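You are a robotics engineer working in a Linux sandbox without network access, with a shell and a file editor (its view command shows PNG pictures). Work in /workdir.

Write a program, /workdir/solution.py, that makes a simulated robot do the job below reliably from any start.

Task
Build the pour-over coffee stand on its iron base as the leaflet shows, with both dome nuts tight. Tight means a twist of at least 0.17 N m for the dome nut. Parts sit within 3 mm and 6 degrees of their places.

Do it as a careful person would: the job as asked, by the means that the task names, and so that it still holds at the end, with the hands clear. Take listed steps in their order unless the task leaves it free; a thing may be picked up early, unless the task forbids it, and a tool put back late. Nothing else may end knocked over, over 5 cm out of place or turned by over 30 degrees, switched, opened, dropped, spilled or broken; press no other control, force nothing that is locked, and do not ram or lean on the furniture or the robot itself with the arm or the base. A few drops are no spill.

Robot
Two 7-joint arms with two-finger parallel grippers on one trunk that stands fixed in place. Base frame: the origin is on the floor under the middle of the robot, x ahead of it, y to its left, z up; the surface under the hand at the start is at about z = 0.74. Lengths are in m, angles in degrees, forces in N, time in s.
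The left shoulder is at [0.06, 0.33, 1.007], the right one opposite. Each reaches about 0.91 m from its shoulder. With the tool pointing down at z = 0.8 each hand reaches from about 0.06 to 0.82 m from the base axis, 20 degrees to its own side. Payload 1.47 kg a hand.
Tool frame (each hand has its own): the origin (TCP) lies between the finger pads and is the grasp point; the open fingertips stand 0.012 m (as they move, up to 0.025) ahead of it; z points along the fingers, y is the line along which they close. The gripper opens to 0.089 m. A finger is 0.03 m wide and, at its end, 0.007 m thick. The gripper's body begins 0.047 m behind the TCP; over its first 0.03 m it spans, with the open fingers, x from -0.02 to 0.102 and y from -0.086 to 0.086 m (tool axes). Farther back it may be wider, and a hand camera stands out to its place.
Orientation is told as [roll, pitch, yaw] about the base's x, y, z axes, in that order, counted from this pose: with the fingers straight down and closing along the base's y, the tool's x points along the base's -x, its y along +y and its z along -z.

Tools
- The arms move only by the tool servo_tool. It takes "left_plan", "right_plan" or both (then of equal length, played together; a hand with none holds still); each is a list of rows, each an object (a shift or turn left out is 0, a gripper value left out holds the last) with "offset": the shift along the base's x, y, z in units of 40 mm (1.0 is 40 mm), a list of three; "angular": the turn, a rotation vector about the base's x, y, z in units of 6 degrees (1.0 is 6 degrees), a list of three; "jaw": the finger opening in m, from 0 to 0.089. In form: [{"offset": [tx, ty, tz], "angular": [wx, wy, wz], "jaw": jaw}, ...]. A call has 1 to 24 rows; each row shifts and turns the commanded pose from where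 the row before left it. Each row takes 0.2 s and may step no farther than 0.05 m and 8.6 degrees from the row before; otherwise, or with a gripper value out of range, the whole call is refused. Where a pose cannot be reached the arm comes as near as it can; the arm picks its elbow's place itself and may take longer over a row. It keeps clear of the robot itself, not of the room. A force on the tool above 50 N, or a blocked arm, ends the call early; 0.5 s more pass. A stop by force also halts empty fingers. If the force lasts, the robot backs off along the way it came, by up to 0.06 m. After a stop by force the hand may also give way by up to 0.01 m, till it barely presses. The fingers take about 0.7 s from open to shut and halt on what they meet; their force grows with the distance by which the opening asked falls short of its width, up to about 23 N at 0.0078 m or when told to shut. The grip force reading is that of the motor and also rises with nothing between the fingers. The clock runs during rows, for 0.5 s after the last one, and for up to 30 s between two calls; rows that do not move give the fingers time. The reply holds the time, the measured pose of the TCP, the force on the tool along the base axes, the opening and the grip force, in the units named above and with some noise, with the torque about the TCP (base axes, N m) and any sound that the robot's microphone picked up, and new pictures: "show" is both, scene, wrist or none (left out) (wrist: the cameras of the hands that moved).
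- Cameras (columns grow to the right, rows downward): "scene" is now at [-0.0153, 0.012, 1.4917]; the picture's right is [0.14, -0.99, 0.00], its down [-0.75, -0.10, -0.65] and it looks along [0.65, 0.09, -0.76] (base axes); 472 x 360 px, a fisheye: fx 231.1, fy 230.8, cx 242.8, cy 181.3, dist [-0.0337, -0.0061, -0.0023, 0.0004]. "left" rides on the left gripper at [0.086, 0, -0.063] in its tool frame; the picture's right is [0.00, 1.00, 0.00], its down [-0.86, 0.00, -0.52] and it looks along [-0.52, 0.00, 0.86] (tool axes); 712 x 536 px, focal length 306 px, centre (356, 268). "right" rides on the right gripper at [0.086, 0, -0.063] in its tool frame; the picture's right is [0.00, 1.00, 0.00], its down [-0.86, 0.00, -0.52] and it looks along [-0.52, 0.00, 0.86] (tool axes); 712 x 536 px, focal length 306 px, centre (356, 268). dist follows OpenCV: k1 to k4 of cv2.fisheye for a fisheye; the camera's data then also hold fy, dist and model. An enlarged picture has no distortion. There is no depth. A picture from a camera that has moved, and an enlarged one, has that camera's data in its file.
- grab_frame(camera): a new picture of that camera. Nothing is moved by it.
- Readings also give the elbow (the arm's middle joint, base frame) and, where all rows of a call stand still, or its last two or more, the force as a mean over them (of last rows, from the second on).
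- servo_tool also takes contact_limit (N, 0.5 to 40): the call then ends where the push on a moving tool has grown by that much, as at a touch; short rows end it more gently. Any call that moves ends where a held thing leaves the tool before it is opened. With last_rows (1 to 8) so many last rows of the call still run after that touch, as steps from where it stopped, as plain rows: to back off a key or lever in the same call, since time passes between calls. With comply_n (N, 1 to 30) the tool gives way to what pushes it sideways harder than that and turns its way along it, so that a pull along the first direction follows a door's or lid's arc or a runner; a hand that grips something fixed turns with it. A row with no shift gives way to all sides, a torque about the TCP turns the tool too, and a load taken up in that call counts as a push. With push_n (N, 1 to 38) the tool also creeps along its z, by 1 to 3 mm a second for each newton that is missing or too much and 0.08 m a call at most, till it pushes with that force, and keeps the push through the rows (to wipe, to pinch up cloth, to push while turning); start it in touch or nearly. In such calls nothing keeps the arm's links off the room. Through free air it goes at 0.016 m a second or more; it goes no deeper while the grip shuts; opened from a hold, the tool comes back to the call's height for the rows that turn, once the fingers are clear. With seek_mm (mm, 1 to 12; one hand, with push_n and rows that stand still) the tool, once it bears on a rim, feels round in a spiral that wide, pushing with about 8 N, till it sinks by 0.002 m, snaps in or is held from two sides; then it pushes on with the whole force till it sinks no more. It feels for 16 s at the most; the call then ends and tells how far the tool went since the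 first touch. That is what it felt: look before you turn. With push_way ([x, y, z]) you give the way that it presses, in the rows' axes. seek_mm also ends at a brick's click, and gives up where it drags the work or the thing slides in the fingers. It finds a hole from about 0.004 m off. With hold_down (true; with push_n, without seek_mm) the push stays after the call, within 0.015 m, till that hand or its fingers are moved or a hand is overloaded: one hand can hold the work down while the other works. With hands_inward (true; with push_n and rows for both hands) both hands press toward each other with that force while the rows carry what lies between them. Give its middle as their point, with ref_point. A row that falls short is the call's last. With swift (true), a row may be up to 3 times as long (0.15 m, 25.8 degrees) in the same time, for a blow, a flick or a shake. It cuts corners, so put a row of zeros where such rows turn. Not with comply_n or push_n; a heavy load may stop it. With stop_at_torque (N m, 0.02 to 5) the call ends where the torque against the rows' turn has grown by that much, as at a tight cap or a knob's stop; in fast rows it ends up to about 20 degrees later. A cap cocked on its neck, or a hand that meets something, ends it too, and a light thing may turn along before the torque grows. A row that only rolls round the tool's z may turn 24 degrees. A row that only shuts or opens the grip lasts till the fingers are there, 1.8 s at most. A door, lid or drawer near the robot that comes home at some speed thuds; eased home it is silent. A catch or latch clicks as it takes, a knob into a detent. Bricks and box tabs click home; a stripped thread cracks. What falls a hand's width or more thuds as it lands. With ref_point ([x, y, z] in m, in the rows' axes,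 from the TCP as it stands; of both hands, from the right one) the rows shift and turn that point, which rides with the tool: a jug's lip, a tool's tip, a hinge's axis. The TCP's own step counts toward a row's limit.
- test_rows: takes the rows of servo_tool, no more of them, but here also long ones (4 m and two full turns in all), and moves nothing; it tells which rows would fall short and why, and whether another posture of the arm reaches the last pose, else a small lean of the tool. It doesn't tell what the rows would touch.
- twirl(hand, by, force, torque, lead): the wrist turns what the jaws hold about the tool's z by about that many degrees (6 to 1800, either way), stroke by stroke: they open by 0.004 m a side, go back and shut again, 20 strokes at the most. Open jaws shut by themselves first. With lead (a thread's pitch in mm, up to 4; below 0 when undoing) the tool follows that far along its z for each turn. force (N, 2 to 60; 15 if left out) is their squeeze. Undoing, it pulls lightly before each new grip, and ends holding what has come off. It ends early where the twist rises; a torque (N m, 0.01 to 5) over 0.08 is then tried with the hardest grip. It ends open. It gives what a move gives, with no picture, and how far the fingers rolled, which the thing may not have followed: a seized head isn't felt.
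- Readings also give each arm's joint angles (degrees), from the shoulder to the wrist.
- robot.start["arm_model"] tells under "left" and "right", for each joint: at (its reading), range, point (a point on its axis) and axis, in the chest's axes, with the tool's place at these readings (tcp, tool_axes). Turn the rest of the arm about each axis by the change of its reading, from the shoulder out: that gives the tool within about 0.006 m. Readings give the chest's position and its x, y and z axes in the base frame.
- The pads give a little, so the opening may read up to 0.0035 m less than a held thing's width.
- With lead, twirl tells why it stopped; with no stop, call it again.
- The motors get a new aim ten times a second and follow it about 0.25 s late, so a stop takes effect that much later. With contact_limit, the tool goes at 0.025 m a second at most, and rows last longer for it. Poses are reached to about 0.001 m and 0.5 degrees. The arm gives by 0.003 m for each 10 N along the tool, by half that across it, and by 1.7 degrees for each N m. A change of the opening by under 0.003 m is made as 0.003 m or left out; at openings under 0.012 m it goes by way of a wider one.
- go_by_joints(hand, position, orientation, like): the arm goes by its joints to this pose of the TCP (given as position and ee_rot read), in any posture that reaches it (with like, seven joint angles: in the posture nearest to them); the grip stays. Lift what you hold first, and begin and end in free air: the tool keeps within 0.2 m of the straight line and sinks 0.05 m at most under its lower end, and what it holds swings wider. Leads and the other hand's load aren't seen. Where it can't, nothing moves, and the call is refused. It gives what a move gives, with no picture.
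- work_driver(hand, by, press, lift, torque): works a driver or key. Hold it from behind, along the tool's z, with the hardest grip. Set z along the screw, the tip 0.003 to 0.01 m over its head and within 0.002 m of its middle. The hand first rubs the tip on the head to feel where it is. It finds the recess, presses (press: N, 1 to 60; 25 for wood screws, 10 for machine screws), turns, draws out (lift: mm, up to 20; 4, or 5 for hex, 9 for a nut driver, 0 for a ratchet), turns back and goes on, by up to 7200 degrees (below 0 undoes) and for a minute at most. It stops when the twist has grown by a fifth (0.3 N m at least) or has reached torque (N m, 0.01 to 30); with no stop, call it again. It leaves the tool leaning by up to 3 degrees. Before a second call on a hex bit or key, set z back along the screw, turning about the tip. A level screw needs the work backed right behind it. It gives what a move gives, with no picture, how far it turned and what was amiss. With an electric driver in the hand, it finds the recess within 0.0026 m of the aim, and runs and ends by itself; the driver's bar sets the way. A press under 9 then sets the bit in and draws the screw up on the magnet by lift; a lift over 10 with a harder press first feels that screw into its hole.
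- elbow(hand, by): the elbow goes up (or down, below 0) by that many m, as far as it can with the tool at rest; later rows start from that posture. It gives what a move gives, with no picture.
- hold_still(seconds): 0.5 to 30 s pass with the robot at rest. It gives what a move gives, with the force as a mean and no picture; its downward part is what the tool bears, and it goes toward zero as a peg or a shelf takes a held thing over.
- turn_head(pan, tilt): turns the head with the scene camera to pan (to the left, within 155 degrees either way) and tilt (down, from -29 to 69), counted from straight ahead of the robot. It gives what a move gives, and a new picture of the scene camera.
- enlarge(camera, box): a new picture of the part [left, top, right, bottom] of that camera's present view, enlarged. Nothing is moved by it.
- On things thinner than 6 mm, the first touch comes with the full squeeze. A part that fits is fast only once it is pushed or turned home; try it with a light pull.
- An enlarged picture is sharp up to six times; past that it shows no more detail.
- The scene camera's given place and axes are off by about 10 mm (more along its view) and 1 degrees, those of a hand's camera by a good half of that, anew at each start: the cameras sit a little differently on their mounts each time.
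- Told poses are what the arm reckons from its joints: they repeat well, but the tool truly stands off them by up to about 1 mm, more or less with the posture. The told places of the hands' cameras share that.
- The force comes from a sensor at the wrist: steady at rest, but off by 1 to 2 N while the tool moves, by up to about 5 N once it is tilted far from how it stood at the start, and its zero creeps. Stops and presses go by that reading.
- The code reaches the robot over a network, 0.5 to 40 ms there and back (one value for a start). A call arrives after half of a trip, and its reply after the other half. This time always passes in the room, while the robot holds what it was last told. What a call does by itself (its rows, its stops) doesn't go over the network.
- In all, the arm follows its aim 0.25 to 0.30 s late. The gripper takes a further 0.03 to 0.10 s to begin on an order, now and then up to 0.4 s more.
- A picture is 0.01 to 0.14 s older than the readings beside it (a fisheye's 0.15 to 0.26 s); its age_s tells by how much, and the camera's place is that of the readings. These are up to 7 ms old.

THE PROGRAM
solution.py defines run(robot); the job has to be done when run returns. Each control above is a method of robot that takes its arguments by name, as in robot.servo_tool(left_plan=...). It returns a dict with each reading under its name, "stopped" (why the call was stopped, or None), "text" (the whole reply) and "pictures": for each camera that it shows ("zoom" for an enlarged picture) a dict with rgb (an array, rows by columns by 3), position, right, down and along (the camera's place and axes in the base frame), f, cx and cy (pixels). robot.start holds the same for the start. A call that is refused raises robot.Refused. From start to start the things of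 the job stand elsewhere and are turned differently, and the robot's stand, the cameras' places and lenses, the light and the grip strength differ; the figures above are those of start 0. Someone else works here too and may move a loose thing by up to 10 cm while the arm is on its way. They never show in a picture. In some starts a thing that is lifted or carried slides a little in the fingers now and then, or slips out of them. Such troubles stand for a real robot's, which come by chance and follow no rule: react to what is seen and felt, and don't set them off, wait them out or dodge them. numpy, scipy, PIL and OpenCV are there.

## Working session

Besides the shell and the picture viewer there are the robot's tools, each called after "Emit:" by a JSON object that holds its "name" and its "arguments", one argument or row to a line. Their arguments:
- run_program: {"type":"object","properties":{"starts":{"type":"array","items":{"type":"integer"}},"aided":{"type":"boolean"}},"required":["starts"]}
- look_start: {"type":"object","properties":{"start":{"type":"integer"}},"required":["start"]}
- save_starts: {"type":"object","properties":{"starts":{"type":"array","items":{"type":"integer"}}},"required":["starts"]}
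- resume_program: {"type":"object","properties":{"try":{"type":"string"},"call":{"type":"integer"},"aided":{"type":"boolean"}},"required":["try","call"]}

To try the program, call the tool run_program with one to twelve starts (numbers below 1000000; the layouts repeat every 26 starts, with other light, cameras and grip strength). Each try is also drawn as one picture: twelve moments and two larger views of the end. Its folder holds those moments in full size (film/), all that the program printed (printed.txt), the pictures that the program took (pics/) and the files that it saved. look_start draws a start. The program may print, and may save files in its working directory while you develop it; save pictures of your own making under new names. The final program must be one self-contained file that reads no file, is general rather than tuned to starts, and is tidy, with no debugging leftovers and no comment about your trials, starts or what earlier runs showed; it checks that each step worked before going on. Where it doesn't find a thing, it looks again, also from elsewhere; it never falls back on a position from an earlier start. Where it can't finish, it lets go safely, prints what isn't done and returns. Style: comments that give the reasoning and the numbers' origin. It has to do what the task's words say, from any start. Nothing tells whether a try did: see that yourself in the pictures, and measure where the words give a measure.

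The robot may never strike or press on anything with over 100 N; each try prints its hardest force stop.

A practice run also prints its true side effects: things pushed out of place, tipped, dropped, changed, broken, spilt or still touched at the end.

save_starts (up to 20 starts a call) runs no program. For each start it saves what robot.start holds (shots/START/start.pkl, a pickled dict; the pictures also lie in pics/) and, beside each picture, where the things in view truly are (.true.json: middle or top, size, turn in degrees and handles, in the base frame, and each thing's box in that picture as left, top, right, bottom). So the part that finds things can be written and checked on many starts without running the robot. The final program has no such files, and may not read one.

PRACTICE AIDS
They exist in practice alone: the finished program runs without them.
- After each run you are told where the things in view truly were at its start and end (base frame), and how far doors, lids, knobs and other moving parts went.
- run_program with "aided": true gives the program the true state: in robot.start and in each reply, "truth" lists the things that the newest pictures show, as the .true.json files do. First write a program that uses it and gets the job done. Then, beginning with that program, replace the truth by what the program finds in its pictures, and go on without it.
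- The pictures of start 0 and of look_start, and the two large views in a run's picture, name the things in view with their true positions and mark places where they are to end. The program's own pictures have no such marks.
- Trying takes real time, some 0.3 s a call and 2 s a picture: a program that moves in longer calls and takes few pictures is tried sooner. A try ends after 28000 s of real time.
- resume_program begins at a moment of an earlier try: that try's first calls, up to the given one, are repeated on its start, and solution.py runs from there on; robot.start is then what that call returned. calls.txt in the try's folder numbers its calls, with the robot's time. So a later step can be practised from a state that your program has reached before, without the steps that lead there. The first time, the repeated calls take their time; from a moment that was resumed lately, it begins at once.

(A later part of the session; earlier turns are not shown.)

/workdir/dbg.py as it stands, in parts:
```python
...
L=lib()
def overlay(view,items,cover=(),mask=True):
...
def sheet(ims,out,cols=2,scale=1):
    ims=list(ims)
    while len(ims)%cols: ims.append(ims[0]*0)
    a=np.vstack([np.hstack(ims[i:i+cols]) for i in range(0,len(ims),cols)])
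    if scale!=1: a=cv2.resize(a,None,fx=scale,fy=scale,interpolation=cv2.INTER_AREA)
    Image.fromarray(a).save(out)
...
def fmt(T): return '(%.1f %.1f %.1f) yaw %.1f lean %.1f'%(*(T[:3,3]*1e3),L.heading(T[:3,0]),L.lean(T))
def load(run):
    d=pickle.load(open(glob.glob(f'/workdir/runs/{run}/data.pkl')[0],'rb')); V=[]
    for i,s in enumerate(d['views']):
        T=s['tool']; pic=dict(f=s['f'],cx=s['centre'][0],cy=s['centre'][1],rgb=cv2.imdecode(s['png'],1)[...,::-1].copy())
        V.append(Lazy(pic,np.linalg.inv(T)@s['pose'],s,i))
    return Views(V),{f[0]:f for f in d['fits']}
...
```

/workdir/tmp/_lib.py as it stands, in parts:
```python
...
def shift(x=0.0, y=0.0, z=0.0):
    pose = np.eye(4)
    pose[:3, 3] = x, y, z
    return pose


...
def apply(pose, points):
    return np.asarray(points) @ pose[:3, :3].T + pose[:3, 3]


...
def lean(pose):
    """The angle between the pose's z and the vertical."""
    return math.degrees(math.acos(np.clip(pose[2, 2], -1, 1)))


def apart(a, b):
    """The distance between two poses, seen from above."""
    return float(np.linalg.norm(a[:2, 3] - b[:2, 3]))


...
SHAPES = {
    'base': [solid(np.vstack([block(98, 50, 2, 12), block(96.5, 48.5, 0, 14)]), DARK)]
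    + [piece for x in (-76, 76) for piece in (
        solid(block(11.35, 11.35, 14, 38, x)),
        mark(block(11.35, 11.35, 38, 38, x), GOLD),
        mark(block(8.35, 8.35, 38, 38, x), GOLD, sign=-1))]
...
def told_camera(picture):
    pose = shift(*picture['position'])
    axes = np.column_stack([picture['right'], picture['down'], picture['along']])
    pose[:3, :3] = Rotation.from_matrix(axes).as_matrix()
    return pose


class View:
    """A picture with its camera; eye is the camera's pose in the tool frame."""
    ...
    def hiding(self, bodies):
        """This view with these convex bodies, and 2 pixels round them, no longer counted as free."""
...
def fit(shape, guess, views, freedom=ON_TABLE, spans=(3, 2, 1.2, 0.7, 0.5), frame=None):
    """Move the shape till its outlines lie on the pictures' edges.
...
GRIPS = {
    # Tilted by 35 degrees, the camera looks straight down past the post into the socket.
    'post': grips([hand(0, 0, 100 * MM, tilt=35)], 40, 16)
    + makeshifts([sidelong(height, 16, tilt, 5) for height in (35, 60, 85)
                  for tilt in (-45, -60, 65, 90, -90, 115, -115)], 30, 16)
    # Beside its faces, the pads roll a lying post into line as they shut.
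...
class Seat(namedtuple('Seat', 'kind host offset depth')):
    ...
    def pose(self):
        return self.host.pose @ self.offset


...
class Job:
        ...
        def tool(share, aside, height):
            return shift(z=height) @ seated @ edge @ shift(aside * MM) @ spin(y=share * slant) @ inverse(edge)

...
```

```bash
cd /workdir && cat src/a_head.py src/b_shapes.py; sed -n 150,260p runs/053_start183109/calls.txt | cut -c1-200 | head -5; wc -l runs/053_start183109/calls.txt
```

```text
"""Build the pour-over coffee stand: posts, beaker, bridge, dome nuts, dripper, filter.

The parts are found by fitting their outlines to the hand cameras' pictures. A held part is
measured again in the hand, by the camera that also sees its seat, so that the errors of camera
and arm cancel and a part that slid in the fingers is still set down right. Each step is checked
by feel and in a picture; after a mishap the parts are searched for anew and the step is redone.
Lengths are in m and angles in degrees. A pose is a 4 x 4 matrix in the base frame.
"""
import copy
import dataclasses
import functools
import itertools
import math
from collections import Counter, namedtuple

import cv2
import numpy as np
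from scipy import ndimage
from scipy.optimize import least_squares
from scipy.spatial import ConvexHull
from scipy.spatial.transform import Rotation

MM = 0.001


class Trouble(Exception):
    """A step did not work out; the text says what was seen or felt."""


class Askew(Trouble):
    """A part is not as it should be, but it was seen clearly and need not be searched for."""


class Lost(Trouble):
    """A part was not found from any side, so trying again is of no use."""


# ---------------------------------------------------------------- poses

def shift(x=0.0, y=0.0, z=0.0):
    pose = np.eye(4)
    pose[:3, 3] = x, y, z
    return pose


def spin(x=0.0, y=0.0, z=0.0):
    """The turn by a rotation vector in degrees."""
    pose = np.eye(4)
    pose[:3, :3] = Rotation.from_rotvec([x, y, z], degrees=True).as_matrix()
    return pose


def apply(pose, points):
    return np.asarray(points) @ pose[:3, :3].T + pose[:3, 3]


def inverse(pose):
    return np.linalg.inv(pose)


def turn_between(a, b):
    """The rotation vector (base axes, degrees) that takes pose a's axes to pose b's."""
    return Rotation.from_matrix(b[:3, :3] @ a[:3, :3].T).as_rotvec(degrees=True)


def heading(vector):
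    return math.degrees(math.atan2(vector[1], vector[0]))


def lean(pose):
    """The angle between the pose's z and the vertical."""
    return math.degrees(math.acos(np.clip(pose[2, 2], -1, 1)))


def apart(a, b):
    """The distance between two poses, seen from above."""
    return float(np.linalg.norm(a[:2, 3] - b[:2, 3]))


def wrap(angle, period=360):
    return (angle + period / 2) % period - period / 2


# ---------------------------------------------------------------- the parts' shapes
# Sizes are in mm, measured on the parts from several calibrated views. A shape is a list of
# convex pieces; its origin lies in the middle of its underside, with z up.
# A cue weighs the relative steps of red, green and blue from outside to inside of an outline;
# relative steps do not depend on the light's brightness or the camera's colour cast.
BRASS = (1.0, 0.0, -1.0)     # more saturated than the wooden table
GOLD = (1.2, 0.0, -0.4)      # a bright brass rim against dark iron or shadow
DARK = (-0.6, -0.3, 0.0)     # iron and black plastic
WALNUT = (0.0, -0.6, -0.3)   # short of green and blue beside wood, iron and brass alike
GREEN = (-1.5, 1.5, 0.0)     # glaze
GLASS = (-4.0, 3.0, 1.0)     # only a tint, hence the high gain
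CORK = (1.0, -1.5, -0.5)     # the beaker's band: redder and darker than glass and table
GLARE = (0.0, 0.0, 0.5)      # flat brass that mirrors a lamp
LIGHT = (0.8, 0.0, 0.0)      # a pale floor or wall inside a dark rim
RED = (3.0, -3.8, 0.8)       # walnut alone, and not the tape or a shadow
GREY = (-1.5, 0.0, 1.5)      # steel mesh, less saturated than the table

# A solid piece hides the outlines of its fellows. A mark is a line drawn on the part; with a
# window, it shows only where it is seen through that opening. Of two cues, either will do.
Piece = namedtuple('Piece', 'corners cues solid window')


def block(half_x, half_y, z0, z1, x=0.0, y=0.0):
    return MM * np.array(list(itertools.product(
        (x - half_x, x + half_x), (y - half_y, y + half_y), {z0, z1})))


def lathe(*profile):
    """The corners of a round body with these (radius, height) pairs."""
    a = np.linspace(0, 2 * np.pi, 48, endpoint=False)
    return MM * np.vstack([np.c_[r * np.cos(a), r * np.sin(a), np.full(len(a), z)]
                           for r, z in profile])


def rounded(corners, radius):
    """The body, grown all round by the radius."""
    ways = np.array([way for way in itertools.product((-1, 0, 1), repeat=3) if any(way)])
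    grown = np.vstack(corners[:, None] + MM * radius * ways / np.linalg.norm(ways, axis=1, keepdims=True))
    return grown[ConvexHull(grown).vertices]


def solid(corners, *cues):
    return Piece(corners, np.resize(cues, (2, 3)) if cues else None, True, None)


def mark(corners, *cues, sign=1, window=None):
    return Piece(corners, sign * np.resize(cues, (2, 3)), False, window)


# The same measures, where the steps need them by name.
SOCKET_X, SOCKET_TOP, PLATE_TOP = 76 * MM, 38 * MM, 14 * MM
POST_WOOD, POST_TOP = 112 * MM, 132 * MM
BEAKER_TOP, BRIDGE_THICK = 92 * MM, 8 * MM

SHAPES = {
    'base': [solid(np.vstack([block(98, 50, 2, 12), block(96.5, 48.5, 0, 14)]), DARK)]
    + [piece for x in (-76, 76) for piece in (
        solid(block(11.35, 11.35, 14, 38, x)),
        mark(block(11.35, 11.35, 38, 38, x), GOLD),
        mark(block(8.35, 8.35, 38, 38, x), GOLD, sign=-1))]
    + [solid(lathe((33.6, 14), (33.6, 20))), mark(lathe((33.6, 20)), GOLD), mark(lathe((31, 20)), GOLD, sign=-1)],
    'post': [solid(rounded(block(6.8, 6.8, 1.2, 110.8), 1.2), WALNUT, BRASS),
             solid(lathe((3, 112), (3, 129), (2, 132))),
             mark(lathe((3, 112), (3, 129), (2, 132)), BRASS)],
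    'beaker': [solid(lathe((29, 0), (30, 2), (30, 92)), GLASS, LIGHT)]
    + [mark(lathe((30.1, z)), CORK, np.negative(CORK)) for z in (56, 78)],
    'bridge': [solid(block(87.9, 10.9, 0.1, 7.9), BRASS, GLARE),
               solid(lathe((34, 0), (35, 1), (35, 7), (34, 8)), BRASS, GLARE)],
    'nut': [solid(lathe((12.2, 0), (12.2, 12.5)), BRASS),
            solid(lathe((10.2, 12.5), (9.4, 15.4), (7.2, 18.4), (3.9, 20.3), (0, 21)), BRASS)],
    # Both cones mirror the table, so their rims and floors are the lines to go by.
    'dripper': [solid(lathe((28.2, 16), (46, 65.4))), solid(lathe((33, 10.5), (33, 13.5))),
                solid(lathe((24.5, 0), (24.5, 10))),
                mark(lathe((45.8, 65.3)), GREEN), mark(lathe((42.5, 66.5)), LIGHT, sign=-1),
                mark(lathe((23.1, 16.2)), LIGHT, window=lathe((42, 66.5)))],
    'filter': [solid(lathe((21.5, 0), (45.8, 64.8))),
               mark(lathe((43, 58.3), (45.8, 64.8)), DARK, np.negative(GREEN)),
               mark(lathe((41, 58.6)), LIGHT, window=lathe((43, 64.8))),
               mark(lathe((20.5, 2.3)), LIGHT, window=lathe((42, 64.8)))],
    # These are only kept clear of. A neighbour's place and the leaflet begin at x = 0.
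    'holder': [solid(block(57, 28, 0, 8)), solid(block(47, 17, 8, 32))],
    'rest': [solid(block(59, 6, 0, 5)), solid(block(6, 24, 0, 14, 59)), solid(block(6, 24, 0, 14, -59))],
    'neighbour': [solid(block(200, 600, 0, 60, 225)), solid(block(200, 600, 0, 160, 360))],
    'leaflet': [solid(np.vstack([block(90, 800, 0, 0, 90), block(1, 800, 280, 280, 90)]))],
}
# A part that has fallen over shows its side, and may lie against any background.
TOPPLED = {
    'post': [solid(SHAPES['post'][0].corners, RED), *SHAPES['post'][1:]],
    'dripper': [solid(piece.corners, GREEN) for piece in SHAPES['dripper'] if piece.solid],
    'filter': [solid(SHAPES['filter'][0].corners, GREY, DARK), SHAPES['filter'][1]],
}
# The cones can also come to rest on their rims.
UPTURNED = {
    'dripper': TOPPLED['dripper'],
    'filter': [TOPPLED['filter'][0], mark(lathe((21.5, 0)), GREY)],
}


def shape_at(kind, pose):
    if kind in UPTURNED and lean(pose) > 135:
        return UPTURNED[kind]
    return TOPPLED[kind] if kind in TOPPLED and lean(pose) > 45 else SHAPES[kind]


OPEN = 0.089  # the gripper's full opening


def tip_ahead(opening):
    """How far the fingertips stand ahead of the TCP: on their 55 mm links, 12 mm open and 25 mm shut."""
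    return math.sqrt(0.055 ** 2 - (opening / 2 - 0.009) ** 2) - 0.030


def finger_blocks(opening, sizes=((16, 7, 0, 16), (16, 13, 16, 42), (19, 24, 42, 55), (20, 41, 55, 85))):
    """Both fingers in the tool frame, from the tip to the knuckle.

    Each block has a half width, a thickness, and how far behind the tip it begins and ends.
    """
    half, tip = opening / 2 / MM, tip_ahead(opening) / MM
    return [block(width, thick / 2, tip - back, tip - front, y=side * (half + thick / 2))
            for side in (-1, 1) for width, thick, front, back in sizes]


def filled(bodies):
    """Points at most 12 mm apart all through the boxes round these bodies."""
    return np.vstack([list(itertools.product(*(np.linspace(a, b, int((b - a) / 0.012) + 2)
                                                for a, b in zip(body.min(0), body.max(0)))))
                      for body in bodies])


@functools.lru_cache(None)
def hand_points(opening, width):
    """The hand in the tool frame, open and shut on this width, as measured with the other hand's camera."""
    tip = tip_ahead(opening) / MM
    body = filled(finger_blocks(opening) + finger_blocks(width)[::4] + [
        block(11, 55 + 0.37 * opening / MM, tip - 90, tip - 55),            # knuckles
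        block(26, 54, -85, -47), block(39, 54, -160, -85),                  # body
        block(13, 18, -121, -77, x=-43),                                    # cable box
        block(25, 9, -125, -85, x=55), block(21, 17, -100, -55, x=91),      # bracket and camera
        block(50, 50, -260, -160)])                                         # wrist
    # The last bend of the arm may stand out to any side.
    return np.vstack([body, lathe((85, -205), (115, -215), (120, -250), (110, -290))])


@functools.lru_cache(None)
def facets(kind):
    """For each solid piece of a shape: its box and the planes of its faces."""
    return [(piece.corners.min(0), piece.corners.max(0),
             np.unique(ConvexHull(piece.corners).equations.round(6), axis=0))
            for piece in SHAPES[kind] if piece.solid]
150 215.1 s grab_frame
151 215.2 s enlarge
152 216.0 s servo_tool
153 216.9 s servo_tool
154 218.7 s servo_tool
557 runs/053_start183109/calls.txt
```

```bash
cd /workdir && cat src/z_dev.py && python3 - <<'E'
import pickle
d=pickle.load(open('runs/054_start183109/data.pkl','rb'))
print(d.keys()); st=d['states'][-1]
print(st.keys()); print(st['arms'][0].keys())
E
ls runs/053_start183109/pics | grep png | awk -F_ '$1>195' | tr '\n' ' '; sed -n 195,420p runs/053_start183109/calls.txt | awk '{printf "%s:%s ",$1,$4}'
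```

```text
# ================= DEV TAIL (not part of the program) =================
import sys,pickle,traceback,time as _time
_log=None; _n=[0]; _shots=[]; _truth={}
def D(*a): print(*a,file=_log); _log.flush()
def _fmt(T): return '(%.1f %.1f %.1f) yaw %.1f lean %.1f'%(*(T[:3,3]*1e3),heading(T[:3,0]),lean(T))
_fit=fit
def fit(shape,guess,views,*a,**k):
    r=_fit(shape,guess,views,*a,**k)
    who=sys._getframe(1).f_code.co_name
    if who not in('sightings','refine_mount','<listcomp>') and _log:
        name=next((n for n,s in SHAPES.items() if s is shape),'?'); _n[0]+=1
        D('  fit#%d %s/%s %s v%s sup %.2f n %d moved %s'%(_n[0],sys._getframe(2).f_code.co_name,who,name,[getattr(v,'id',-1) for v in views],r.support,r.count,np.round((r.pose-guess)[:3,3]*1e3,1)),_fmt(r.pose))
        _fits.append((_n[0],name,shape if name=='?' else None,guess,[getattr(v,'id',-1) for v in views],a,dict(k,free=[np.packbits(v.free) for v in views] if len(views)<4 else None),r.pose))
    return r
_fits=[]
_look=Arm.look
def _lk(self,*a,**k):
    v=_look(self,*a,**k); v.id=len(_shots); _shots.append(dict(side=self.side,png=cv2.imencode('.jpg',v.rgb[...,::-1],[cv2.IMWRITE_JPEG_QUALITY,97,cv2.IMWRITE_JPEG_SAMPLING_FACTOR,cv2.IMWRITE_JPEG_SAMPLING_FACTOR_444])[1],pose=v.pose,f=v.f,centre=v.centre,tool=v.tool,opening=v.opening)); return v
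_mount=View.mount
def _mt(self,eye):
    _mount(self,eye)
    if hasattr(self,'id'): _shots[self.id]['pose']=self.pose
View.mount=_mt
Arm.look=_lk
class _Spy:
    def __init__(s,r): s.r=r; s.start=r.start; s.Refused=r.Refused; s.n=0
    def __getattr__(s,name):
        def f(**k):
            r=getattr(s.r,name)(**k); s.n+=1
            s.truth=r.get('truth') or []
            if name in('grab_frame','enlarge'): return r
            side='left' if 'left_plan' in k or k.get('hand')=='left' else 'right'
            opt={a:b for a,b in k.items() if not a.endswith('_plan') and a not in('position','orientation','like','hand')}
            if side+'_position' in r:
                known=('time:','left_','right_','chest','head pan','left joints allow','right joints allow')
                extra=[l for l in r['text'].split('\n') if not l.startswith(known)]
                fr=sys._getframe(1); names=[]
                while fr and len(names)<3:
                    if fr.f_code.co_name not in('servo','follow','go'): names.append(fr.f_code.co_name)
                    fr=fr.f_back
                D('%d t%.0f %s %s %s'%(s.n,r['time'],side[0].upper(),'<'.join(names[:2]),opt or ''),np.round(np.array(r[side+'_position'])*1e3,1).tolist(),'F',r[side+'_ft_force'],'T',r[side+'_ft_torque'],'jaw %.1f/%.0f'%(r[side+'_grip_width']*1e3,r[side+'_grip_force']),'q',[int(q) for q in r[side+'_joint angles']],'STOP '+str(r['stopped']).replace('the force on the tool changed by as much as was asked; the commanded pose now lies on the row\'s line, as far along as the tool got','TOUCH') if r['stopped'] else '',[e for e in extra if e!=r['stopped']] or '')
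            else: D(s.n,name,r['text'])
            return r
        return f
def _save():
    out=_shots
    pickle.dump(dict(states=_states,views=out,fits=[(n,name,None if sh is None else [tuple(p) for p in sh],g,ids,a,k,T) for n,name,sh,g,ids,a,k,T in _fits]),open('data.pkl','wb'))
_states=[]; _spy=[None]; _fp=Job.fit_part
def _dump(job):
    th=job.parts+job.fixtures
    return dict(call=_spy[0].n,things=[(t.kind,t.pose.tolist()) for t in th],np=len(job.parts),stand=[th.index(t) for t in job.stand],area=[float(a) for a in job.area],arm=job.arms.index(job.arm),
      arms=[dict(told_eye=a.told_eye.tolist(),table=float(a.table),eye=a.eye.tolist(),aim=a.aim.tolist()) for a in job.arms])
def _fit_part(self,seat):
    if _skip: return _skip.pop(0)
    _states.append(_dump(self)); D('STEP',len(self.stand),seat.kind,'call',_spy[0].n,'real %.0f'%(_time.time()-_t0)); return _fp(self,seat)
Job.fit_part=_fit_part; _skip=[]; _t0=_time.time()
def _restore(robot,st):
    P=robot.start.setdefault('pictures',{})
    for s_ in('left','right'): P.setdefault(s_,dict(position=[0,0,0],right=[1,0,0],down=[0,1,0],along=[0,0,1]))
    job=Job(robot); th=[Thing(k,np.array(p)) for k,p in st['things']]
    job.parts,job.fixtures=th[:st['np']],th[st['np']:]; job.stand=[th[i] for i in st['stand']]; job.area=tuple(st['area']); job.arm=job.arms[st['arm']]
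    for a,d in zip(job.arms,st['arms']): a.told_eye,a.table,a.eye,a.aim=np.array(d['told_eye']),d['table'],np.array(d['eye']),np.array(d['aim'])
    _skip[:]=job.stand[1:]; _spy[0].n=st['call']; ff=job.far_first
    def far_first(seats):
        done=[t for t in job.stand if t.kind==seats[0].kind]
        return sorted(seats,key=lambda s:apart(s.pose(),done[0].pose)) if done else ff(seats)
    job.far_first=far_first
    return job
_run=globals().get('run')
def run(robot):
    global _log
    _log=open('log.txt','w'); t=_time.time()
    _spy[0]=_Spy(robot)
    try: (globals().get('dev') or _run)(_spy[0])
    except Exception: D(traceback.format_exc()); print('CRASH',traceback.format_exc()[-200:])
    import resource; D('real',round(_time.time()-t),'cpu',round(_time.process_time()),'MB',resource.getrusage(0).ru_maxrss//1024); _save()
dict_keys(['states', 'views', 'fits'])
dict_keys(['call', 'things', 'np', 'stand', 'area', 'arm', 'arms'])
dict_keys(['told_eye', 'table', 'eye', 'aim'])
201_right.png 202_zoom.png 206_right.png 208_right.png 209_zoom.png 213_right.png 220_right.png 221_zoom.png 242_right.png 243_zoom.png 247_left.png 249_left.png 250_zoom.png 254_left.png 261_left.png 262_zoom.png 270_left.png 271_zoom.png 280_left.png 281_zoom.png 289_left.png 290_zoom.png 299_left.png 300_zoom.png 311_left.png 321_left.png 324_left.png 327_left.png 330_left.png 333_left.png 336_left.png 341_right.png 344_right.png 347_right.png 350_right.png 353_right.png 356_right.png 360_left.png 361_zoom.png 365_left.png 372_left.png 373_zoom.png 381_left.png 382_zoom.png 390_left.png 391_zoom.png 400_left.png 401_zoom.png 409_left.png 410_zoom.png 422_left.png 431_left.png 434_left.png 437_left.png 440_left.png 443_left.png 446_left.png 451_right.png 454_right.png 457_right.png 460_right.png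 463_right.png 466_right.png 470_left.png 471_zoom.png 475_left.png 481_left.png 482_zoom.png 491_left.png 492_zoom.png 500_left.png 501_zoom.png 509_left.png 510_zoom.png 519_left.png 520_zoom.png 540_left.png 541_zoom.png 545_right.png 547_right.png 548_zoom.png 552_right.png 558_right.png 568_right.png 569_zoom.png 572_right.png 573_zoom.png 577_right.png 579_right.png 580_zoom.png 584_right.png 590_right.png 601_right.png 602_zoom.png 605_right.png 606_zoom.png 195:servo_tool 196:twirl 197:servo_tool 198:twirl 199:servo_tool 200:twirl 201:servo_tool 202:servo_tool 203:servo_tool 204:servo_tool 205:go_by_joints 206:servo_tool 207:grab_frame 208:enlarge 209:go_by_joints 210:go_by_joints 211:servo_tool 212:grab_frame 213:servo_tool 214:grab_frame 215:enlarge 216:servo_tool 217:servo_tool 218:servo_tool 219:grab_frame 220:servo_tool 221:servo_tool 222:servo_tool 223:servo_tool 224:servo_tool 225:grab_frame 226:enlarge 227:servo_tool 228:servo_tool 229:servo_tool 230:servo_tool 231:servo_tool 232:servo_tool 233:servo_tool 234:grab_frame 235:enlarge 236:servo_tool 237:servo_tool 238:servo_tool 239:servo_tool 240:servo_tool 241:servo_tool 242:servo_tool 243:grab_frame 244:enlarge 245:servo_tool 246:servo_tool 247:servo_tool 248:servo_tool 249:servo_tool 250:servo_tool 251:servo_tool 252:grab_frame 253:enlarge 254:servo_tool 255:servo_tool 256:servo_tool 257:servo_tool 258:servo_tool 259:servo_tool 260:servo_tool 261:grab_frame 262:enlarge 263:servo_tool 264:servo_tool 265:servo_tool 266:servo_tool 267:servo_tool 268:servo_tool 269:servo_tool 270:servo_tool 271:servo_tool 272:servo_tool 273:grab_frame 274:servo_tool 275:servo_tool 276:servo_tool 277:servo_tool 278:servo_tool 279:servo_tool 280:go_by_joints 281:servo_tool 282:grab_frame 283:go_by_joints 284:servo_tool 285:grab_frame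 286:go_by_joints 287:servo_tool 288:grab_frame 289:go_by_joints 290:servo_tool 291:grab_frame 292:go_by_joints 293:servo_tool 294:grab_frame 295:go_by_joints 296:servo_tool 297:grab_frame 298:go_by_joints 299:go_by_joints 300:servo_tool 301:grab_frame 302:go_by_joints 303:servo_tool 304:grab_frame 305:go_by_joints 306:servo_tool 307:grab_frame 308:go_by_joints 309:servo_tool 310:grab_frame 311:go_by_joints 312:servo_tool 313:grab_frame 314:go_by_joints 315:servo_tool 316:grab_frame 317:go_by_joints 318:go_by_joints 319:servo_tool 320:grab_frame 321:enlarge 322:servo_tool 323:servo_tool 324:servo_tool 325:grab_frame 326:servo_tool 327:servo_tool 328:servo_tool 329:servo_tool 330:servo_tool 331:grab_frame 332:enlarge 333:servo_tool 334:servo_tool 335:servo_tool 336:servo_tool 337:servo_tool 338:servo_tool 339:servo_tool 340:grab_frame 341:enlarge 342:servo_tool 343:servo_tool 344:servo_tool 345:servo_tool 346:servo_tool 347:servo_tool 348:servo_tool 349:grab_frame 350:enlarge 351:servo_tool 352:servo_tool 353:servo_tool 354:servo_tool 355:servo_tool 356:servo_tool 357:servo_tool 358:grab_frame 359:enlarge 360:servo_tool 361:servo_tool 362:servo_tool 363:servo_tool 364:servo_tool 365:servo_tool 366:servo_tool 367:grab_frame 368:enlarge 369:servo_tool 370:servo_tool 371:servo_tool 372:servo_tool 373:servo_tool 374:servo_tool 375:servo_tool 376:servo_tool 377:servo_tool 378:servo_tool 379:grab_frame 380:servo_tool 381:servo_tool 382:servo_tool 383:servo_tool 384:servo_tool 385:servo_tool 386:go_by_joints 387:servo_tool 388:grab_frame 389:go_by_joints 390:servo_tool 391:grab_frame 392:go_by_joints 393:servo_tool 394:grab_frame 395:go_by_joints 396:servo_tool 397:grab_frame 398:go_by_joints 399:servo_tool 400:grab_frame 401:go_by_joints 402:servo_tool 403:grab_frame 404:go_by_joints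 405:go_by_joints 406:servo_tool 407:grab_frame 408:go_by_joints 409:servo_tool 410:grab_frame 411:go_by_joints 412:servo_tool 413:grab_frame 414:go_by_joints 415:servo_tool 416:grab_frame 417:go_by_joints 418:servo_tool 419:grab_frame 420:go_by_joints 
```

```bash
cd /workdir && cat > tmp/o9.py <<'E'
import sys; sys.path.insert(0,'/workdir')
from dbg import *
import os
L.D=lambda *a:None; L._fmt=fmt
st=pickle.load(open('runs/054_start183109/data.pkl','rb'))['states'][-1]
a=st['arms'][0]; told=np.array(a['told_eye']); eye=np.array(a['eye'])
print('eye corr',fmt(np.linalg.inv(told)@eye), [x['table'] for x in st['arms']], st['arm'])
bridge=next(np.array(p) for k,p in st['things'] if k=='bridge'); 
bridge=L.shift(z=st['arms'][0]['table']-st['arms'][st['arm']]['table'])@bridge
print('bridge',fmt(bridge))
d='runs/053_start183109/pics/'
names=sorted((f[:-4] for f in os.listdir(d) if f.endswith('.png')),key=lambda s:int(s.split('_')[0]))
def view(n,op=0.0241):
    j=json.load(open(d+n+'.json')); j['rgb']=np.array(Image.open(d+n+'.png').convert('RGB'))
    return L.View(j,L.told_camera(j)@np.linalg.inv(told),eye,op)
pairs=[(p,q) for p,q in zip(names,names[1:]) if q.endswith('zoom') and p.endswith('left') and 245<int(p.split('_')[0])<545]
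nominal=np.linalg.inv(L.GRIPS['nut'][0].tool)
if __name__=='__main__':
  ims=[]
  for p in pairs:
    vs=[view(n) for n in p]; tool=vs[0].tool
    if not 0.9<tool[2,3]<0.95 : print(p[0],'other',np.round(tool[:3,3]*1e3)); continue
    s=L.fit(L.SHAPES['nut'],tool@nominal,vs,L.IN_HAND,frame=tool)
    hv=[v.hiding([L.apply(s.pose,pc.corners) for pc in L.SHAPES['nut']]) for v in vs]
    b=L.fit(L.SHAPES['bridge'],bridge,hv,L.KNOWN); bridge=b.pose
    seat=min((b.pose@L.shift(x,0,L.BRIDGE_THICK) for x in(.076,-.076)),key=lambda T:L.apart(T,tool))
    print(p[0],'tool',fmt(tool),'| nut',np.round((np.linalg.inv(tool)@s.pose-nominal)[:3,3]*1e3,1),'lean %.1f sup %.2f'%(L.lean(s.pose),s.support),'| seat',np.round(seat[:3,3]*1e3,1),round(b.support,2),b.count)
    if p[0][:3] in ('261','289','372','409','481','519'): ims.append(overlay(vs[1],[('nut',s.pose),('bridge',b.pose)]))
  sheet(ims,'tmp/a.png',3,0.8)
E
python3 tmp/o9.py
```

```text
eye corr (3.1 2.1 -2.6) yaw -0.1 lean 0.2 [0.7394231358380782, 0.7394076257335637] 1
bridge (659.7 -35.5 864.8) yaw 85.2 lean 0.0
249_left other [498. 244. 801.]
261_left tool (641.0 52.5 926.7) yaw -19.7 lean 179.4 | nut [ 1.5 -0.1 -0.5] lean 1.6 sup 0.97 | seat [664.6  40.1 873. ] 0.97 355
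270_left tool (640.2 51.8 926.7) yaw -19.2 lean 179.2 | nut [ 1.5 -0.1 -0.5] lean 0.7 sup 0.99 | seat [664.6  40.1 873. ] 0.99 352
280_left tool (640.2 51.2 926.6) yaw -19.1 lean 179.5 | nut [ 1.6 -0.  -0.6] lean 1.0 sup 0.99 | seat [664.6  40.  872.8] 0.98 352
289_left tool (640.8 51.6 926.3) yaw -19.1 lean 179.1 | nut [ 1.6 -0.1 -0.6] lean 0.7 sup 0.99 | seat [664.6  39.9 872.9] 0.99 353
299_left tool (640.3 51.5 926.5) yaw -19.1 lean 179.0 | nut [ 1.4 -0.1 -0.4] lean 0.6 sup 0.97 | seat [664.4  40.1 872.8] 0.97 353
360_left other [652. 168. 800.]
372_left tool (640.9 52.8 926.9) yaw -19.7 lean 179.8 | nut [ 0.3 -0.1 -0.3] lean 0.4 sup 0.95 | seat [664.6  40.3 872.9] 0.97 352
381_left tool (640.8 51.2 927.2) yaw -19.1 lean 176.1 | nut [ 0.4 -0.1 -0.3] lean 2.9 sup 0.95 | seat [664.3  40.1 872.7] 0.97 347
390_left tool (640.4 51.3 926.6) yaw -19.0 lean 178.0 | nut [ 0.6 -0.1 -0.4] lean 1.0 sup 0.99 | seat [664.2  39.9 872.8] 0.99 350
400_left tool (640.4 50.8 926.2) yaw -19.0 lean 178.8 | nut [ 0.5 -0.1 -0.3] lean 0.2 sup 0.96 | seat [664.2  40.  872.8] 0.99 350
409_left tool (640.0 50.9 927.1) yaw -19.0 lean 179.0 | nut [ 0.4 -0.  -0.3] lean 0.2 sup 0.97 | seat [664.3  40.2 872.9] 0.98 351
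470_left other [650. 169. 801.]
481_left tool (642.5 52.7 929.5) yaw -19.9 lean 179.4 | nut [ 0.6 -0.1  2.7] lean 1.5 sup 0.98 | seat [664.6  40.1 873. ] 0.96 354
491_left tool (640.5 51.2 928.6) yaw -19.3 lean 177.8 | nut [ 0.8 -0.1  2.6] lean 3.6 sup 0.99 | seat [664.8  40.  872.8] 0.98 360
500_left tool (641.2 50.4 929.3) yaw -19.2 lean 179.4 | nut [ 0.7 -0.   2.6] lean 0.7 sup 0.98 | seat [664.6  39.8 872.8] 0.97 358
509_left tool (640.8 50.3 929.8) yaw -19.2 lean 179.0 | nut [-0.5 -0.1  3.7] lean 3.5 sup 0.97 | seat [664.6  39.9 872.7] 0.99 356
519_left tool (641.1 50.3 929.3) yaw -19.1 lean 179.5 | nut [-0.7 -0.1  3.6] lean 3.2 sup 0.97 | seat [664.5  39.9 872.9] 0.98 357
540_left other [ 571.  -52. 1020.]
```

View /workdir/tmp/a.png

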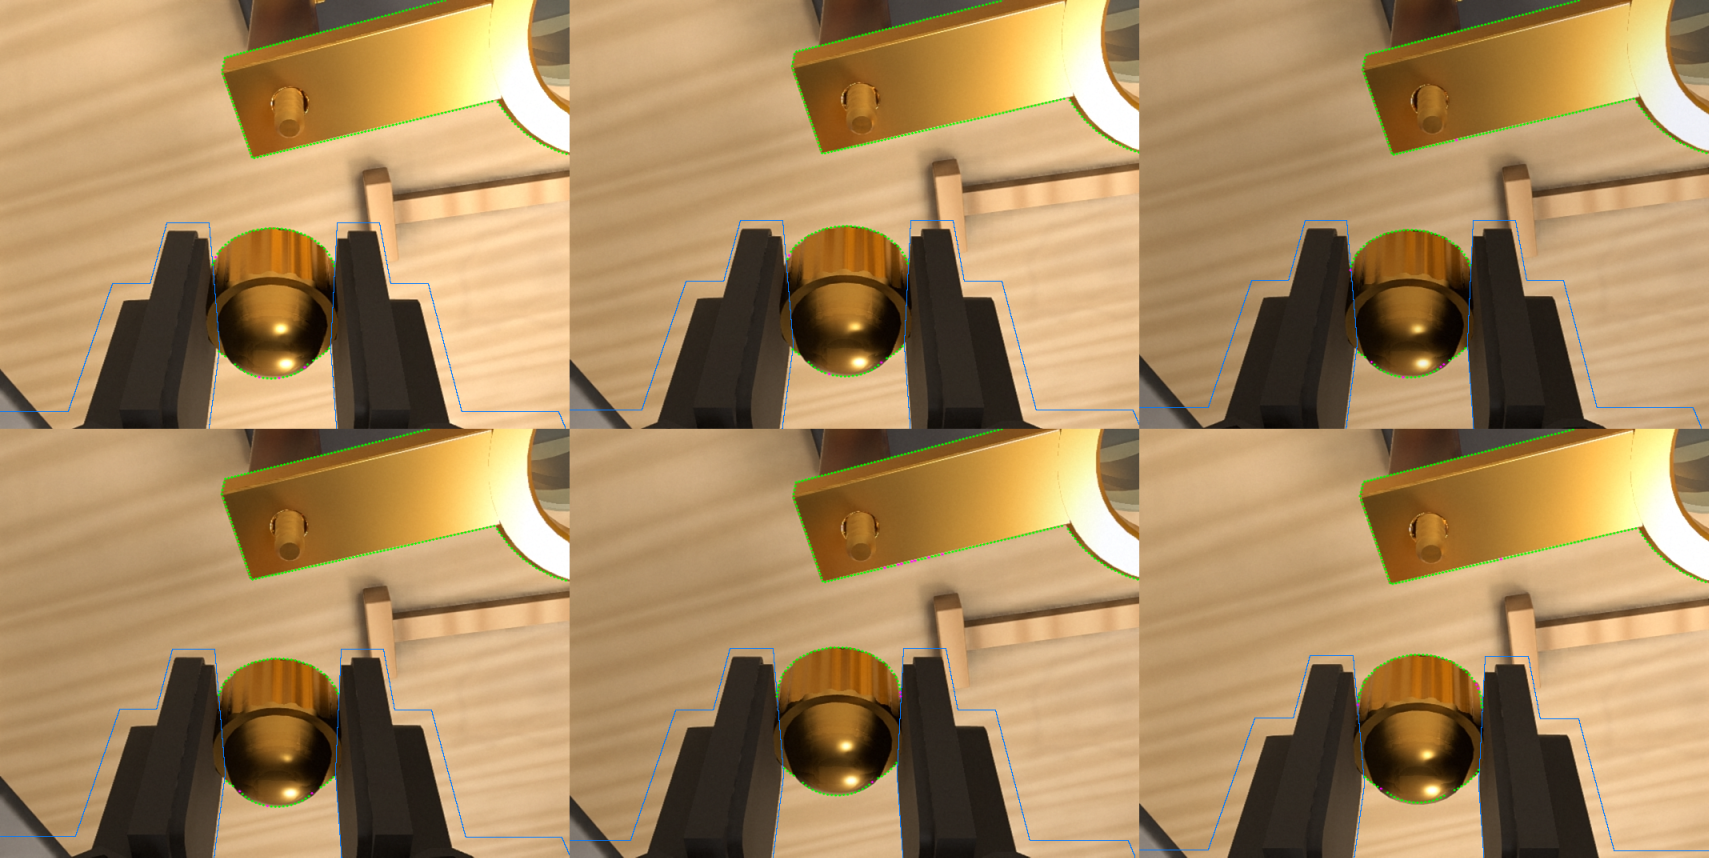

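```bash
cd /workdir && cat resume.sh; cat build.sh; grep -n "^def dev" -A25 runs/054_start183109/solution.py | cut -c1-220 | head -50; cat runs/054_start183109/log.txt | cut -c1-260 | tail -40; cat src/d_arm.py
```

```text
#!/bin/bash
# resume.sh RUN STEP [extra]: builds solution.py that goes on from the saved state before that step (= number of parts in the stand)
cd /workdir
python3 - "$1" "$2" <<'PY'
import pickle,sys
st=[s for s in pickle.load(open(f'runs/{sys.argv[1]}/data.pkl','rb'))['states'] if len(s['stand'])==int(sys.argv[2])][0]
open('tmp/_res.py','w').write(f'_ST={st!r}\ndef dev(robot):\n    _restore(robot,_ST).build()\n'); print('resume at call',st['call'])
PY
[ -n "$3" ] && cat "$3" >> tmp/_res.py
./build.sh dev tmp/_res.py
#!/bin/bash
cd /workdir
if [ "$1" = dev ]; then cat src/[a-z]_*.py > solution.py; [ -n "$2" ] && cat "$2" >> solution.py
else cat src/[a-y]_*.py | grep -v '^ *D(' > solution.py; fi
python3 -m py_compile solution.py && wc -l solution.py
1724:def dev(robot):
1725-    job=Job(robot)
1726-    try: job.look_round(); job.build()
1727-    except _End: pass
  fit#109 take/tumbled nut v[45, 46] sup 0.50 n 203 moved [-0.9  0.3  0.3] (386.6 70.4 754.4) yaw 139.3 lean 110.0
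  fit#110 take/tumbled nut v[45, 46] sup 0.45 n 203 moved [0.9 0.7 0.4] (398.4 59.8 754.5) yaw -43.3 lean 110.0
  fit#111 take/tumbled nut v[45, 46] sup 0.45 n 206 moved [-0.4 -0.9  0.2] (384.6 66.7 754.3) yaw 170.3 lean 110.0
  fit#112 take/tumbled nut v[45, 46] sup 0.48 n 205 moved [0.2 0.6 0.7] (386.9 67.8 758.0) yaw 161.9 lean 130.0
  fit#113 take/tumbled nut v[45, 46] sup 0.50 n 204 moved [-0.2 -0.8  0.4] (387.3 68.3 757.7) yaw 154.1 lean 130.0
  fit#114 take/tumbled nut v[45, 46] sup 0.50 n 206 moved [-0.3  1.4  0.8] (395.3 59.7 758.1) yaw -70.2 lean 130.0
  fit#115 take/tumbled nut v[45, 46] sup 0.66 n 203 moved [-1.1 -1.8 -2. ] (394.4 68.2 755.3) yaw 56.5 lean 130.0
  fit#116 take/tumbled nut v[45, 46] sup 0.57 n 202 moved [-0.2 -1.2 -0.1] (396.0 68.6 759.5) yaw 43.3 lean 150.0
  fit#117 take/tumbled nut v[45, 46] sup 0.47 n 203 moved [ 0.  -0.5 -0.7] (394.9 61.6 758.9) yaw -69.1 lean 150.0
  fit#118 take/tumbled nut v[45, 46] sup 0.45 n 203 moved [-0.7 -0.2 -0.8] (388.7 67.2 758.8) yaw 162.9 lean 150.0
  fit#119 take/tumbled nut v[45, 46] sup 0.43 n 204 moved [-0.9 -0.2 -0.3] (388.4 66.9 759.3) yaw 174.0 lean 150.0
  TUMBLED 0.74 (390.0 62.4 741.1) yaw -1.4 lean 0.0
  fit#120 take/see nut v[45, 46] sup 0.72 n 193 moved [-0.6  0.3  1.1] (389.9 62.4 741.1) yaw 46.1 lean 0.0
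  fit#121 take/see nut v[45, 46] sup 0.70 n 195 moved [-0.7  1.3  1. ] (389.8 62.3 741.0) yaw 47.5 lean 0.0
  SEE nut kept 0.72 [-0.6  0.3  1.1] slid 0.70 [-0.7  0.3  1. ] 195
  fit#122 locate/see nut v[45, 46] sup 0.72 n 193 moved [-0.6  0.3  1.1] (389.9 62.4 741.1) yaw 46.1 lean 0.0
  fit#123 locate/see nut v[45, 46] sup 0.70 n 195 moved [-0.7  1.3  1. ] (389.8 62.3 741.0) yaw 47.5 lean 0.0
  SEE nut kept 0.72 [-0.6  0.3  1.1] slid 0.70 [-0.7  0.3  1. ] 195
180 t250 R take<fetch  [390.5, 62.2, 801.8] F [0.2, 0.2, 0.1] T [-0.02, 0.02, 0.01] jaw 39.6/0 q [42, 21, 7, 118, -4, 40, 7]  
181 t251 R feel<take {'contact_limit': 5} [390.2, 62.3, 792.9] F [0.3, 0.3, 0.2] T [-0.05, 0.04, 0.01] jaw 39.6/0 q [42, 22, 7, 118, -4, 39, 7]  
182 t253 R feel<take {'contact_limit': 5} [389.6, 63.0, 768.4] F [0.0, -0.1, 0.2] T [0.01, -0.01, 0.0] jaw 39.6/0 q [42, 26, 7, 118, -5, 36, 8]  
  fit#124 take/see nut v[47] sup 0.95 n 42 moved [-0.3  0.1 -0.4] (389.6 62.5 740.7) yaw 46.2 lean 0.0
  fit#125 take/see nut v[47] sup 1.00 n 42 moved [-0.4 -0.9 -0.5] (389.5 62.5 740.6) yaw 46.2 lean 0.0
  SEE nut kept 0.95 [-0.3  0.1 -0.4] slid 1.00 [-0.4  0.1 -0.5] 42
184 t255 R set_jaw<take  [389.5, 63.0, 768.4] F [0.0, 0.1, 0.3] T [0.01, -0.01, 0.0] jaw 24.1/28 q [42, 25, 7, 118, -5, 36, 8]  
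185 t256 R travel<put  [389.5, 62.4, 800.5] F [0.0, 0.4, -0.7] T [-0.06, -0.01, 0.0] jaw 24.1/28 q [42, 21, 8, 118, -4, 40, 7]  
186 t258 R travel<put  [389.8, 62.2, 926.8] F [0.1, 0.2, -0.3] T [-0.03, 0.01, 0.01] jaw 24.1/28 q [40, 10, 9, 111, -2, 58, 5]  
187 t262 R travel<put  [630.8, -121.5, 926.7] F [0.1, 0.2, -0.3] T [-0.02, 0.01, 0.0] jaw 24.1/28 q [21, 29, -2, 84, 1, 67, -5]  
188 t263 R travel<put  [630.6, -121.5, 926.8] F [0.1, 0.1, -0.5] T [-0.02, 0.02, 0.0] jaw 24.1/28 q [21, 28, -2, 84, 0, 67, -5]  
  fit#126 put/measure_grip nut v[48, 49] sup 0.98 n 82 moved [-1.1  0.2 -0.9] (629.7 -122.0 898.6) yaw 25.6 lean 1.5
  GRIP [-0.2 -0.6  0.9] [ 0.1 -1.5 -0. ]
  fit#127 locate/see bridge v[48, 49] sup 0.98 n 370 moved [-0.4 -0.2  0.3] (659.3 -35.7 865.1) yaw 85.2 lean 0.0
  fit#128 locate/see bridge v[48, 49] sup 0.98 n 371 moved [-0.4 -0.2  0.3] (659.3 -35.7 865.0) yaw 85.2 lean 0.0
  SEE bridge kept 0.98 [-0.4 -0.2  0.3] slid 0.98 [-0.4 -0.2  0.3] 371
191 t265 R put<bring  [653.4, -111.7, 927.7] F [-0.2, 0.1, -0.9] T [-0.01, -0.04, 0.01] jaw 24.1/28 q [21, 33, -2, 78, 1, 67, -5]  
192 t269 R feel<put {'contact_limit': 5} [654.3, -111.6, 908.1] F [-0.1, 0.1, 0.5] T [-0.07, -0.04, 0.02] jaw 24.1/28 q [21, 33, -1, 80, 1, 64, -5] STOP stopped in row 18 (right hand): TOUCH 
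  left True True 6.83 [ 1.18 -0.38]
193 t270 R settle<put  [653.4, -111.2, 908.0] F [0.3, -0.2, 0.3] T [-0.09, -0.07, 0.02] jaw 24.1/28 q [21, 33, -1, 80, 1, 64, -5]  
ENGAGED (653.2 -111.5 879.8) yaw 25.6 lean 0.1 seat (653.0 -111.5 873.1) yaw 85.2 lean 0.0
real 190 cpu 22 MB 328


# ---------------------------------------------------------------- moving

FINGERS_DOWN = spin(x=180)  # with the camera on the far side, the wrist is mid-way in its range


def hand(x, y, z, yaw=0.0, tilt=0.0, roll=0.0):
    """A tool pose. The camera stands off toward yaw; tilt swings the fingers that way too."""
    return shift(x, y, z) @ spin(z=yaw) @ spin(y=-tilt) @ spin(x=roll) @ FINGERS_DOWN


class Arm:
    """One arm with its gripper and camera."""

    def __init__(self, robot, side):
        self.robot, self.side = robot, side
        self.sign = 1 if side == 'left' else -1
        self.shoulder = np.array([0.06, 0.33 * self.sign, 1.007])
        self.table = 0.74  # the table's height as this arm reckons it; refined in the survey
        self.read(robot.start)
        # Rows count from the last commanded pose, which the arm misses by up to 0.7 mm.
        self.aim = self.pose
        self.eye = self.told_eye = inverse(self.pose) @ told_camera(robot.start['pictures'][side])
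        self.last = None

    def read(self, reply):
        self.reply = reply
        self.pose = shift(*reply[f'{self.side}_position'])
        turn = Rotation.from_euler('xyz', reply[f'{self.side}_ee_rot'], degrees=True)
        self.pose[:3, :3] = turn.as_matrix() @ np.diag([-1, 1, -1])
        self.opening = reply[f'{self.side}_grip_width']

    def spare_reach(self, pose):
        """The wrist's margin to a stretched arm, a folded one, and the other arm's shoulder.

        From the arm model: the links span 0.649 m at most, and the wrist's middle lies 0.247 m
        behind the TCP and 0.076 m off the tool's axis, on the side toward the shoulder. The robot
        keeps it about 0.3 m from the other shoulder.
        """
        way, other = apply(inverse(pose), [self.shoulder, self.shoulder * [1, -1, 1]]) + [0, 0, 0.247]
        span = math.hypot(math.hypot(way[0], way[1]) - 0.076, way[2])
        return min(0.649 - span, span - 0.17, np.linalg.norm(other) - 0.32)

    def leaned(self, pose, spare=4 * MM):
        """The pose, leaned outward just as far as a stretched arm calls for."""
        outward = spin(z=self.bearing(pose))[:3, 1]
        for angle in np.arange(0, 30, 0.5):
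            leaning = spin(*-angle * outward) @ pose
            leaning[:3, 3] = pose[:3, 3]
            if self.spare_reach(leaning) >= spare:
                return leaning
        return pose

    def bearing(self, pose):
        return heading(pose[:3, 3] - self.shoulder)

    def line(self, goal, count, start=None):
        """Poses from start to goal, turning the way round that spares the wrist's range."""
        start = self.aim if start is None else start
        yaw = wrap(heading(goal[:3, 0]) - heading(start[:3, 0]))
        if abs(yaw) > 45:
            now = self.sign * self.reply[f'{self.side}_joint angles'][6]
            then = now + yaw - self.bearing(goal) + self.bearing(start)
            yaw += wrap(then) - then
        rest, poses = turn_between(start, spin(z=-yaw) @ goal), []
        for t in np.arange(1, count + 1) / count:
            pose = spin(z=yaw * t) @ spin(*rest * t) @ start
            pose[:3, 3] = (1 - t) * start[:3, 3] + t * goal[:3, 3]
            poses.append(pose)
        return poses

    def swing(self, pose):
        """Go by the joints, high above the table, to the posture with the elbow on top.

        Left to itself the elbow wanders from move to move, till a joint is at its end.
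        """
        bearing = self.bearing(pose)
        # Shoulder, elbow and wrist lie in one upright plane, with the bends half way in their ranges.
        like = [-self.sign * bearing, 20, 0, 90, 0, 60, self.sign * wrap(heading(pose[:3, 0]) - bearing)]
        turn = Rotation.from_matrix(pose[:3, :3] @ np.diag([-1, 1, -1])).as_euler('xyz', degrees=True)
        try:
            self.read(self.robot.go_by_joints(hand=self.side, position=pose[:3, 3].tolist(),
                                              orientation=turn.tolist(), like=like))
            self.aim = pose if np.linalg.norm((pose - self.pose)[:3, 3]) < 2 * MM else self.pose
        except self.robot.Refused:
            self.go(*map(self.leaned, self.line(pose, 12)))

    def servo(self, rows, **options):
        """Play rows, 24 to a call. Returns why a call was stopped, or None."""
        for first in range(0, len(rows), 24):
            self.read(self.robot.servo_tool(**{f'{self.side}_plan': rows[first:first + 24]}, **options))
            stopped = self.reply['stopped']
            if stopped or 'out of reach' in self.reply['text']:
                self.aim = self.pose  # the robot now counts from where the tool got
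            if stopped and 'left the tool' in stopped:
                raise Trouble(f'a part slipped out of the {self.side} hand')
            if stopped:
                return stopped
        return None

    def follow(self, poses, step=0.03, rest=2, jaw=None, **options):
        """Go through the poses in rows of at most step (m) and 8 degrees, then let the arm settle.

        A row is told in units of 40 mm and 6 degrees.
        """
        rows = []
        for pose in poses:
            way, turn = pose[:3, 3] - self.aim[:3, 3], turn_between(self.aim, pose)
            count = max(1, math.ceil(np.linalg.norm(way) / step - 1e-6), math.ceil(np.linalg.norm(turn) / 8))
            rows += [{'offset': (way / count / 0.04).tolist(), 'angular': (turn / count / 6).tolist()}] * count
            self.aim = pose
        rows += [{'offset': [0, 0, 0]}] * rest
        if jaw is not None:
            rows[0] = {**rows[0], 'jaw': jaw}
        return self.servo(rows, **options)

    def go(self, *poses, rest=2, **options):
        """A move through free air, which has to arrive."""
        for _ in range(2):
            stopped = self.follow(poses, rest=rest, **options)
            short = np.linalg.norm(self.pose[:3, 3] - poses[-1][:3, 3])
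            if stopped:
                raise Trouble(f'the {self.side} arm was {stopped}')
            # The arm sags by up to 2.5 mm, and without rows of rest it is still on its way.
            if short < (3 if rest else 6) * MM and apart(self.aim, poses[-1]) < MM:
                return
            self.aim, poses = self.pose, poses[-1:]
        if short > 3 * MM:
            raise Trouble(f'the {self.side} arm ended {short / MM:.0f} mm from its aim')

    def rise(self, height, **options):
        self.go(shift(z=height) @ self.aim, **options)

    def feel(self, goal, step, limit=5):
        """Go to the goal, but stop at a touch. Returns whether there was one.

        The motors follow 0.25 s late, so the hand runs on for about one step after a touch.
        """
        start = self.aim
        stopped = self.follow([goal], step, rest=1, contact_limit=limit)
        if stopped and "row's line" in stopped:
            # The rows now count from the point on their line that the tool got to.
            way = (goal - start)[:3, 3]
            share = (self.pose - start)[:3, 3] @ way / (way @ way)
            self.aim = spin(*share * turn_between(start, goal)) @ start
            self.aim[:3, 3] = start[:3, 3] + share * way
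        return bool(stopped)

    def twirl(self, **options):
        """Turn the held nut. Returns why that ended, or None."""
        self.read(self.robot.twirl(hand=self.side, **options))
        self.aim = self.pose
        return self.reply['stopped']

    def settle(self):
        self.servo([{'offset': [0, 0, 0]}])

    def set_jaw(self, opening):
        self.servo([{'jaw': float(opening)}, {'offset': [0, 0, 0]}])

    def look(self, at=None):
        """A picture of the hand's camera; given points, an enlargement of them in the last one."""
        if at is None:
            picture = self.robot.grab_frame(camera=self.side)['pictures'][self.side]
        else:
            uv, size = self.last.project(at), self.last.size
            low, high = uv.min(0) - 8, uv.max(0) + 8
            # Past six times, an enlargement shows no more detail.
            half = size / 2 * np.clip(((high - low) / size).max(), 1 / 6, 1)
            middle = np.clip((low + high) / 2, half, size - half)
            box = np.r_[middle - half, middle + half].round().astype(int).tolist()
            picture = self.robot.enlarge(camera=self.side, box=box)['pictures']['zoom']
        # The picture's data tell the tool's turn more finely than a reply does. The position stays
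        # the reply's: the two differ by up to 1 mm, and it is the reply's that the rows go by.
        tool = told_camera(picture) @ inverse(self.told_eye)
        tool[:3, 3] = self.pose[:3, 3]
        self.pose = tool
        view = View(picture, tool, self.eye, self.opening)
        self.last = view if at is None else self.last
        return view
```

```bash
cd /workdir && sed -n 1690,1730p runs/054_start183109/solution.py | cut -c1-200 | tail -18; python3 - <<'E'
import pickle,numpy as np
st=pickle.load(open('runs/054_start183109/data.pkl','rb'))['states'][-1]
for i,(k,p) in enumerate(st['things']): print(i,k,np.round(np.array(p)[:3,3]*1e3,1))
print(st['stand'],st['call'])
import json
print(json.load(open('shots/0/pics/000_left.true.json'))['things'][0])
E
```

```text
    _log=open('log.txt','w'); t=_time.time()
    _spy[0]=_Spy(robot)
    try: (globals().get('dev') or _run)(_spy[0])
    except Exception: D(traceback.format_exc()); print('CRASH',traceback.format_exc()[-200:])
    import resource; D('real',round(_time.time()-t),'cpu',round(_time.process_time()),'MB',resource.getrusage(0).ru_maxrss//1024); _save()
class _End(BaseException): pass
def _screw(self,seat):
    D('ENGAGED',_fmt(self.arm.pose@self.in_hand),'seat',_fmt(seat.pose())); raise _End()
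Job.screw=_screw
_fh=Job.free_hand
def _free(self):
    if self.held is not None and self.held.kind=='nut': raise _End()
    _fh(self)
Job.free_hand=_free
def dev(robot):
    job=Job(robot)
    try: job.look_round(); job.build()
    except _End: pass
0 base [659.7 -36.1 738.8]
1 dripper [ 597.3 -233.6  739.3]
2 filter [ 756.9 -209.   739.5]
3 bridge [659.7 -35.5 864.8]
4 post [ 653.4 -111.8  752.8]
5 post [665.9  40.  752.8]
6 beaker [659.3 -36.  752.8]
7 nut [497.9 241.3 739.9]
8 nut [390.5  62.1 740. ]
9 holder [776.4  21.5 740. ]
10 rest [522.5 -20.8 739.2]
11 leaflet [833.   0. 740.]
12 neighbour [ 600. -276.  740.]
13 neighbour [600. 285. 740.]
[0, 4, 5, 6, 3] 173
{'name': 'iron stand base', 'centre': [0.67, 0.043, 0.759], 'size': [0.196, 0.1, 0.038], 'yaw': -90.0, 'tilt': 0, 'foot_top_z': [0.74, 0.778], 'box': [169, 318, 310, 372]}
```

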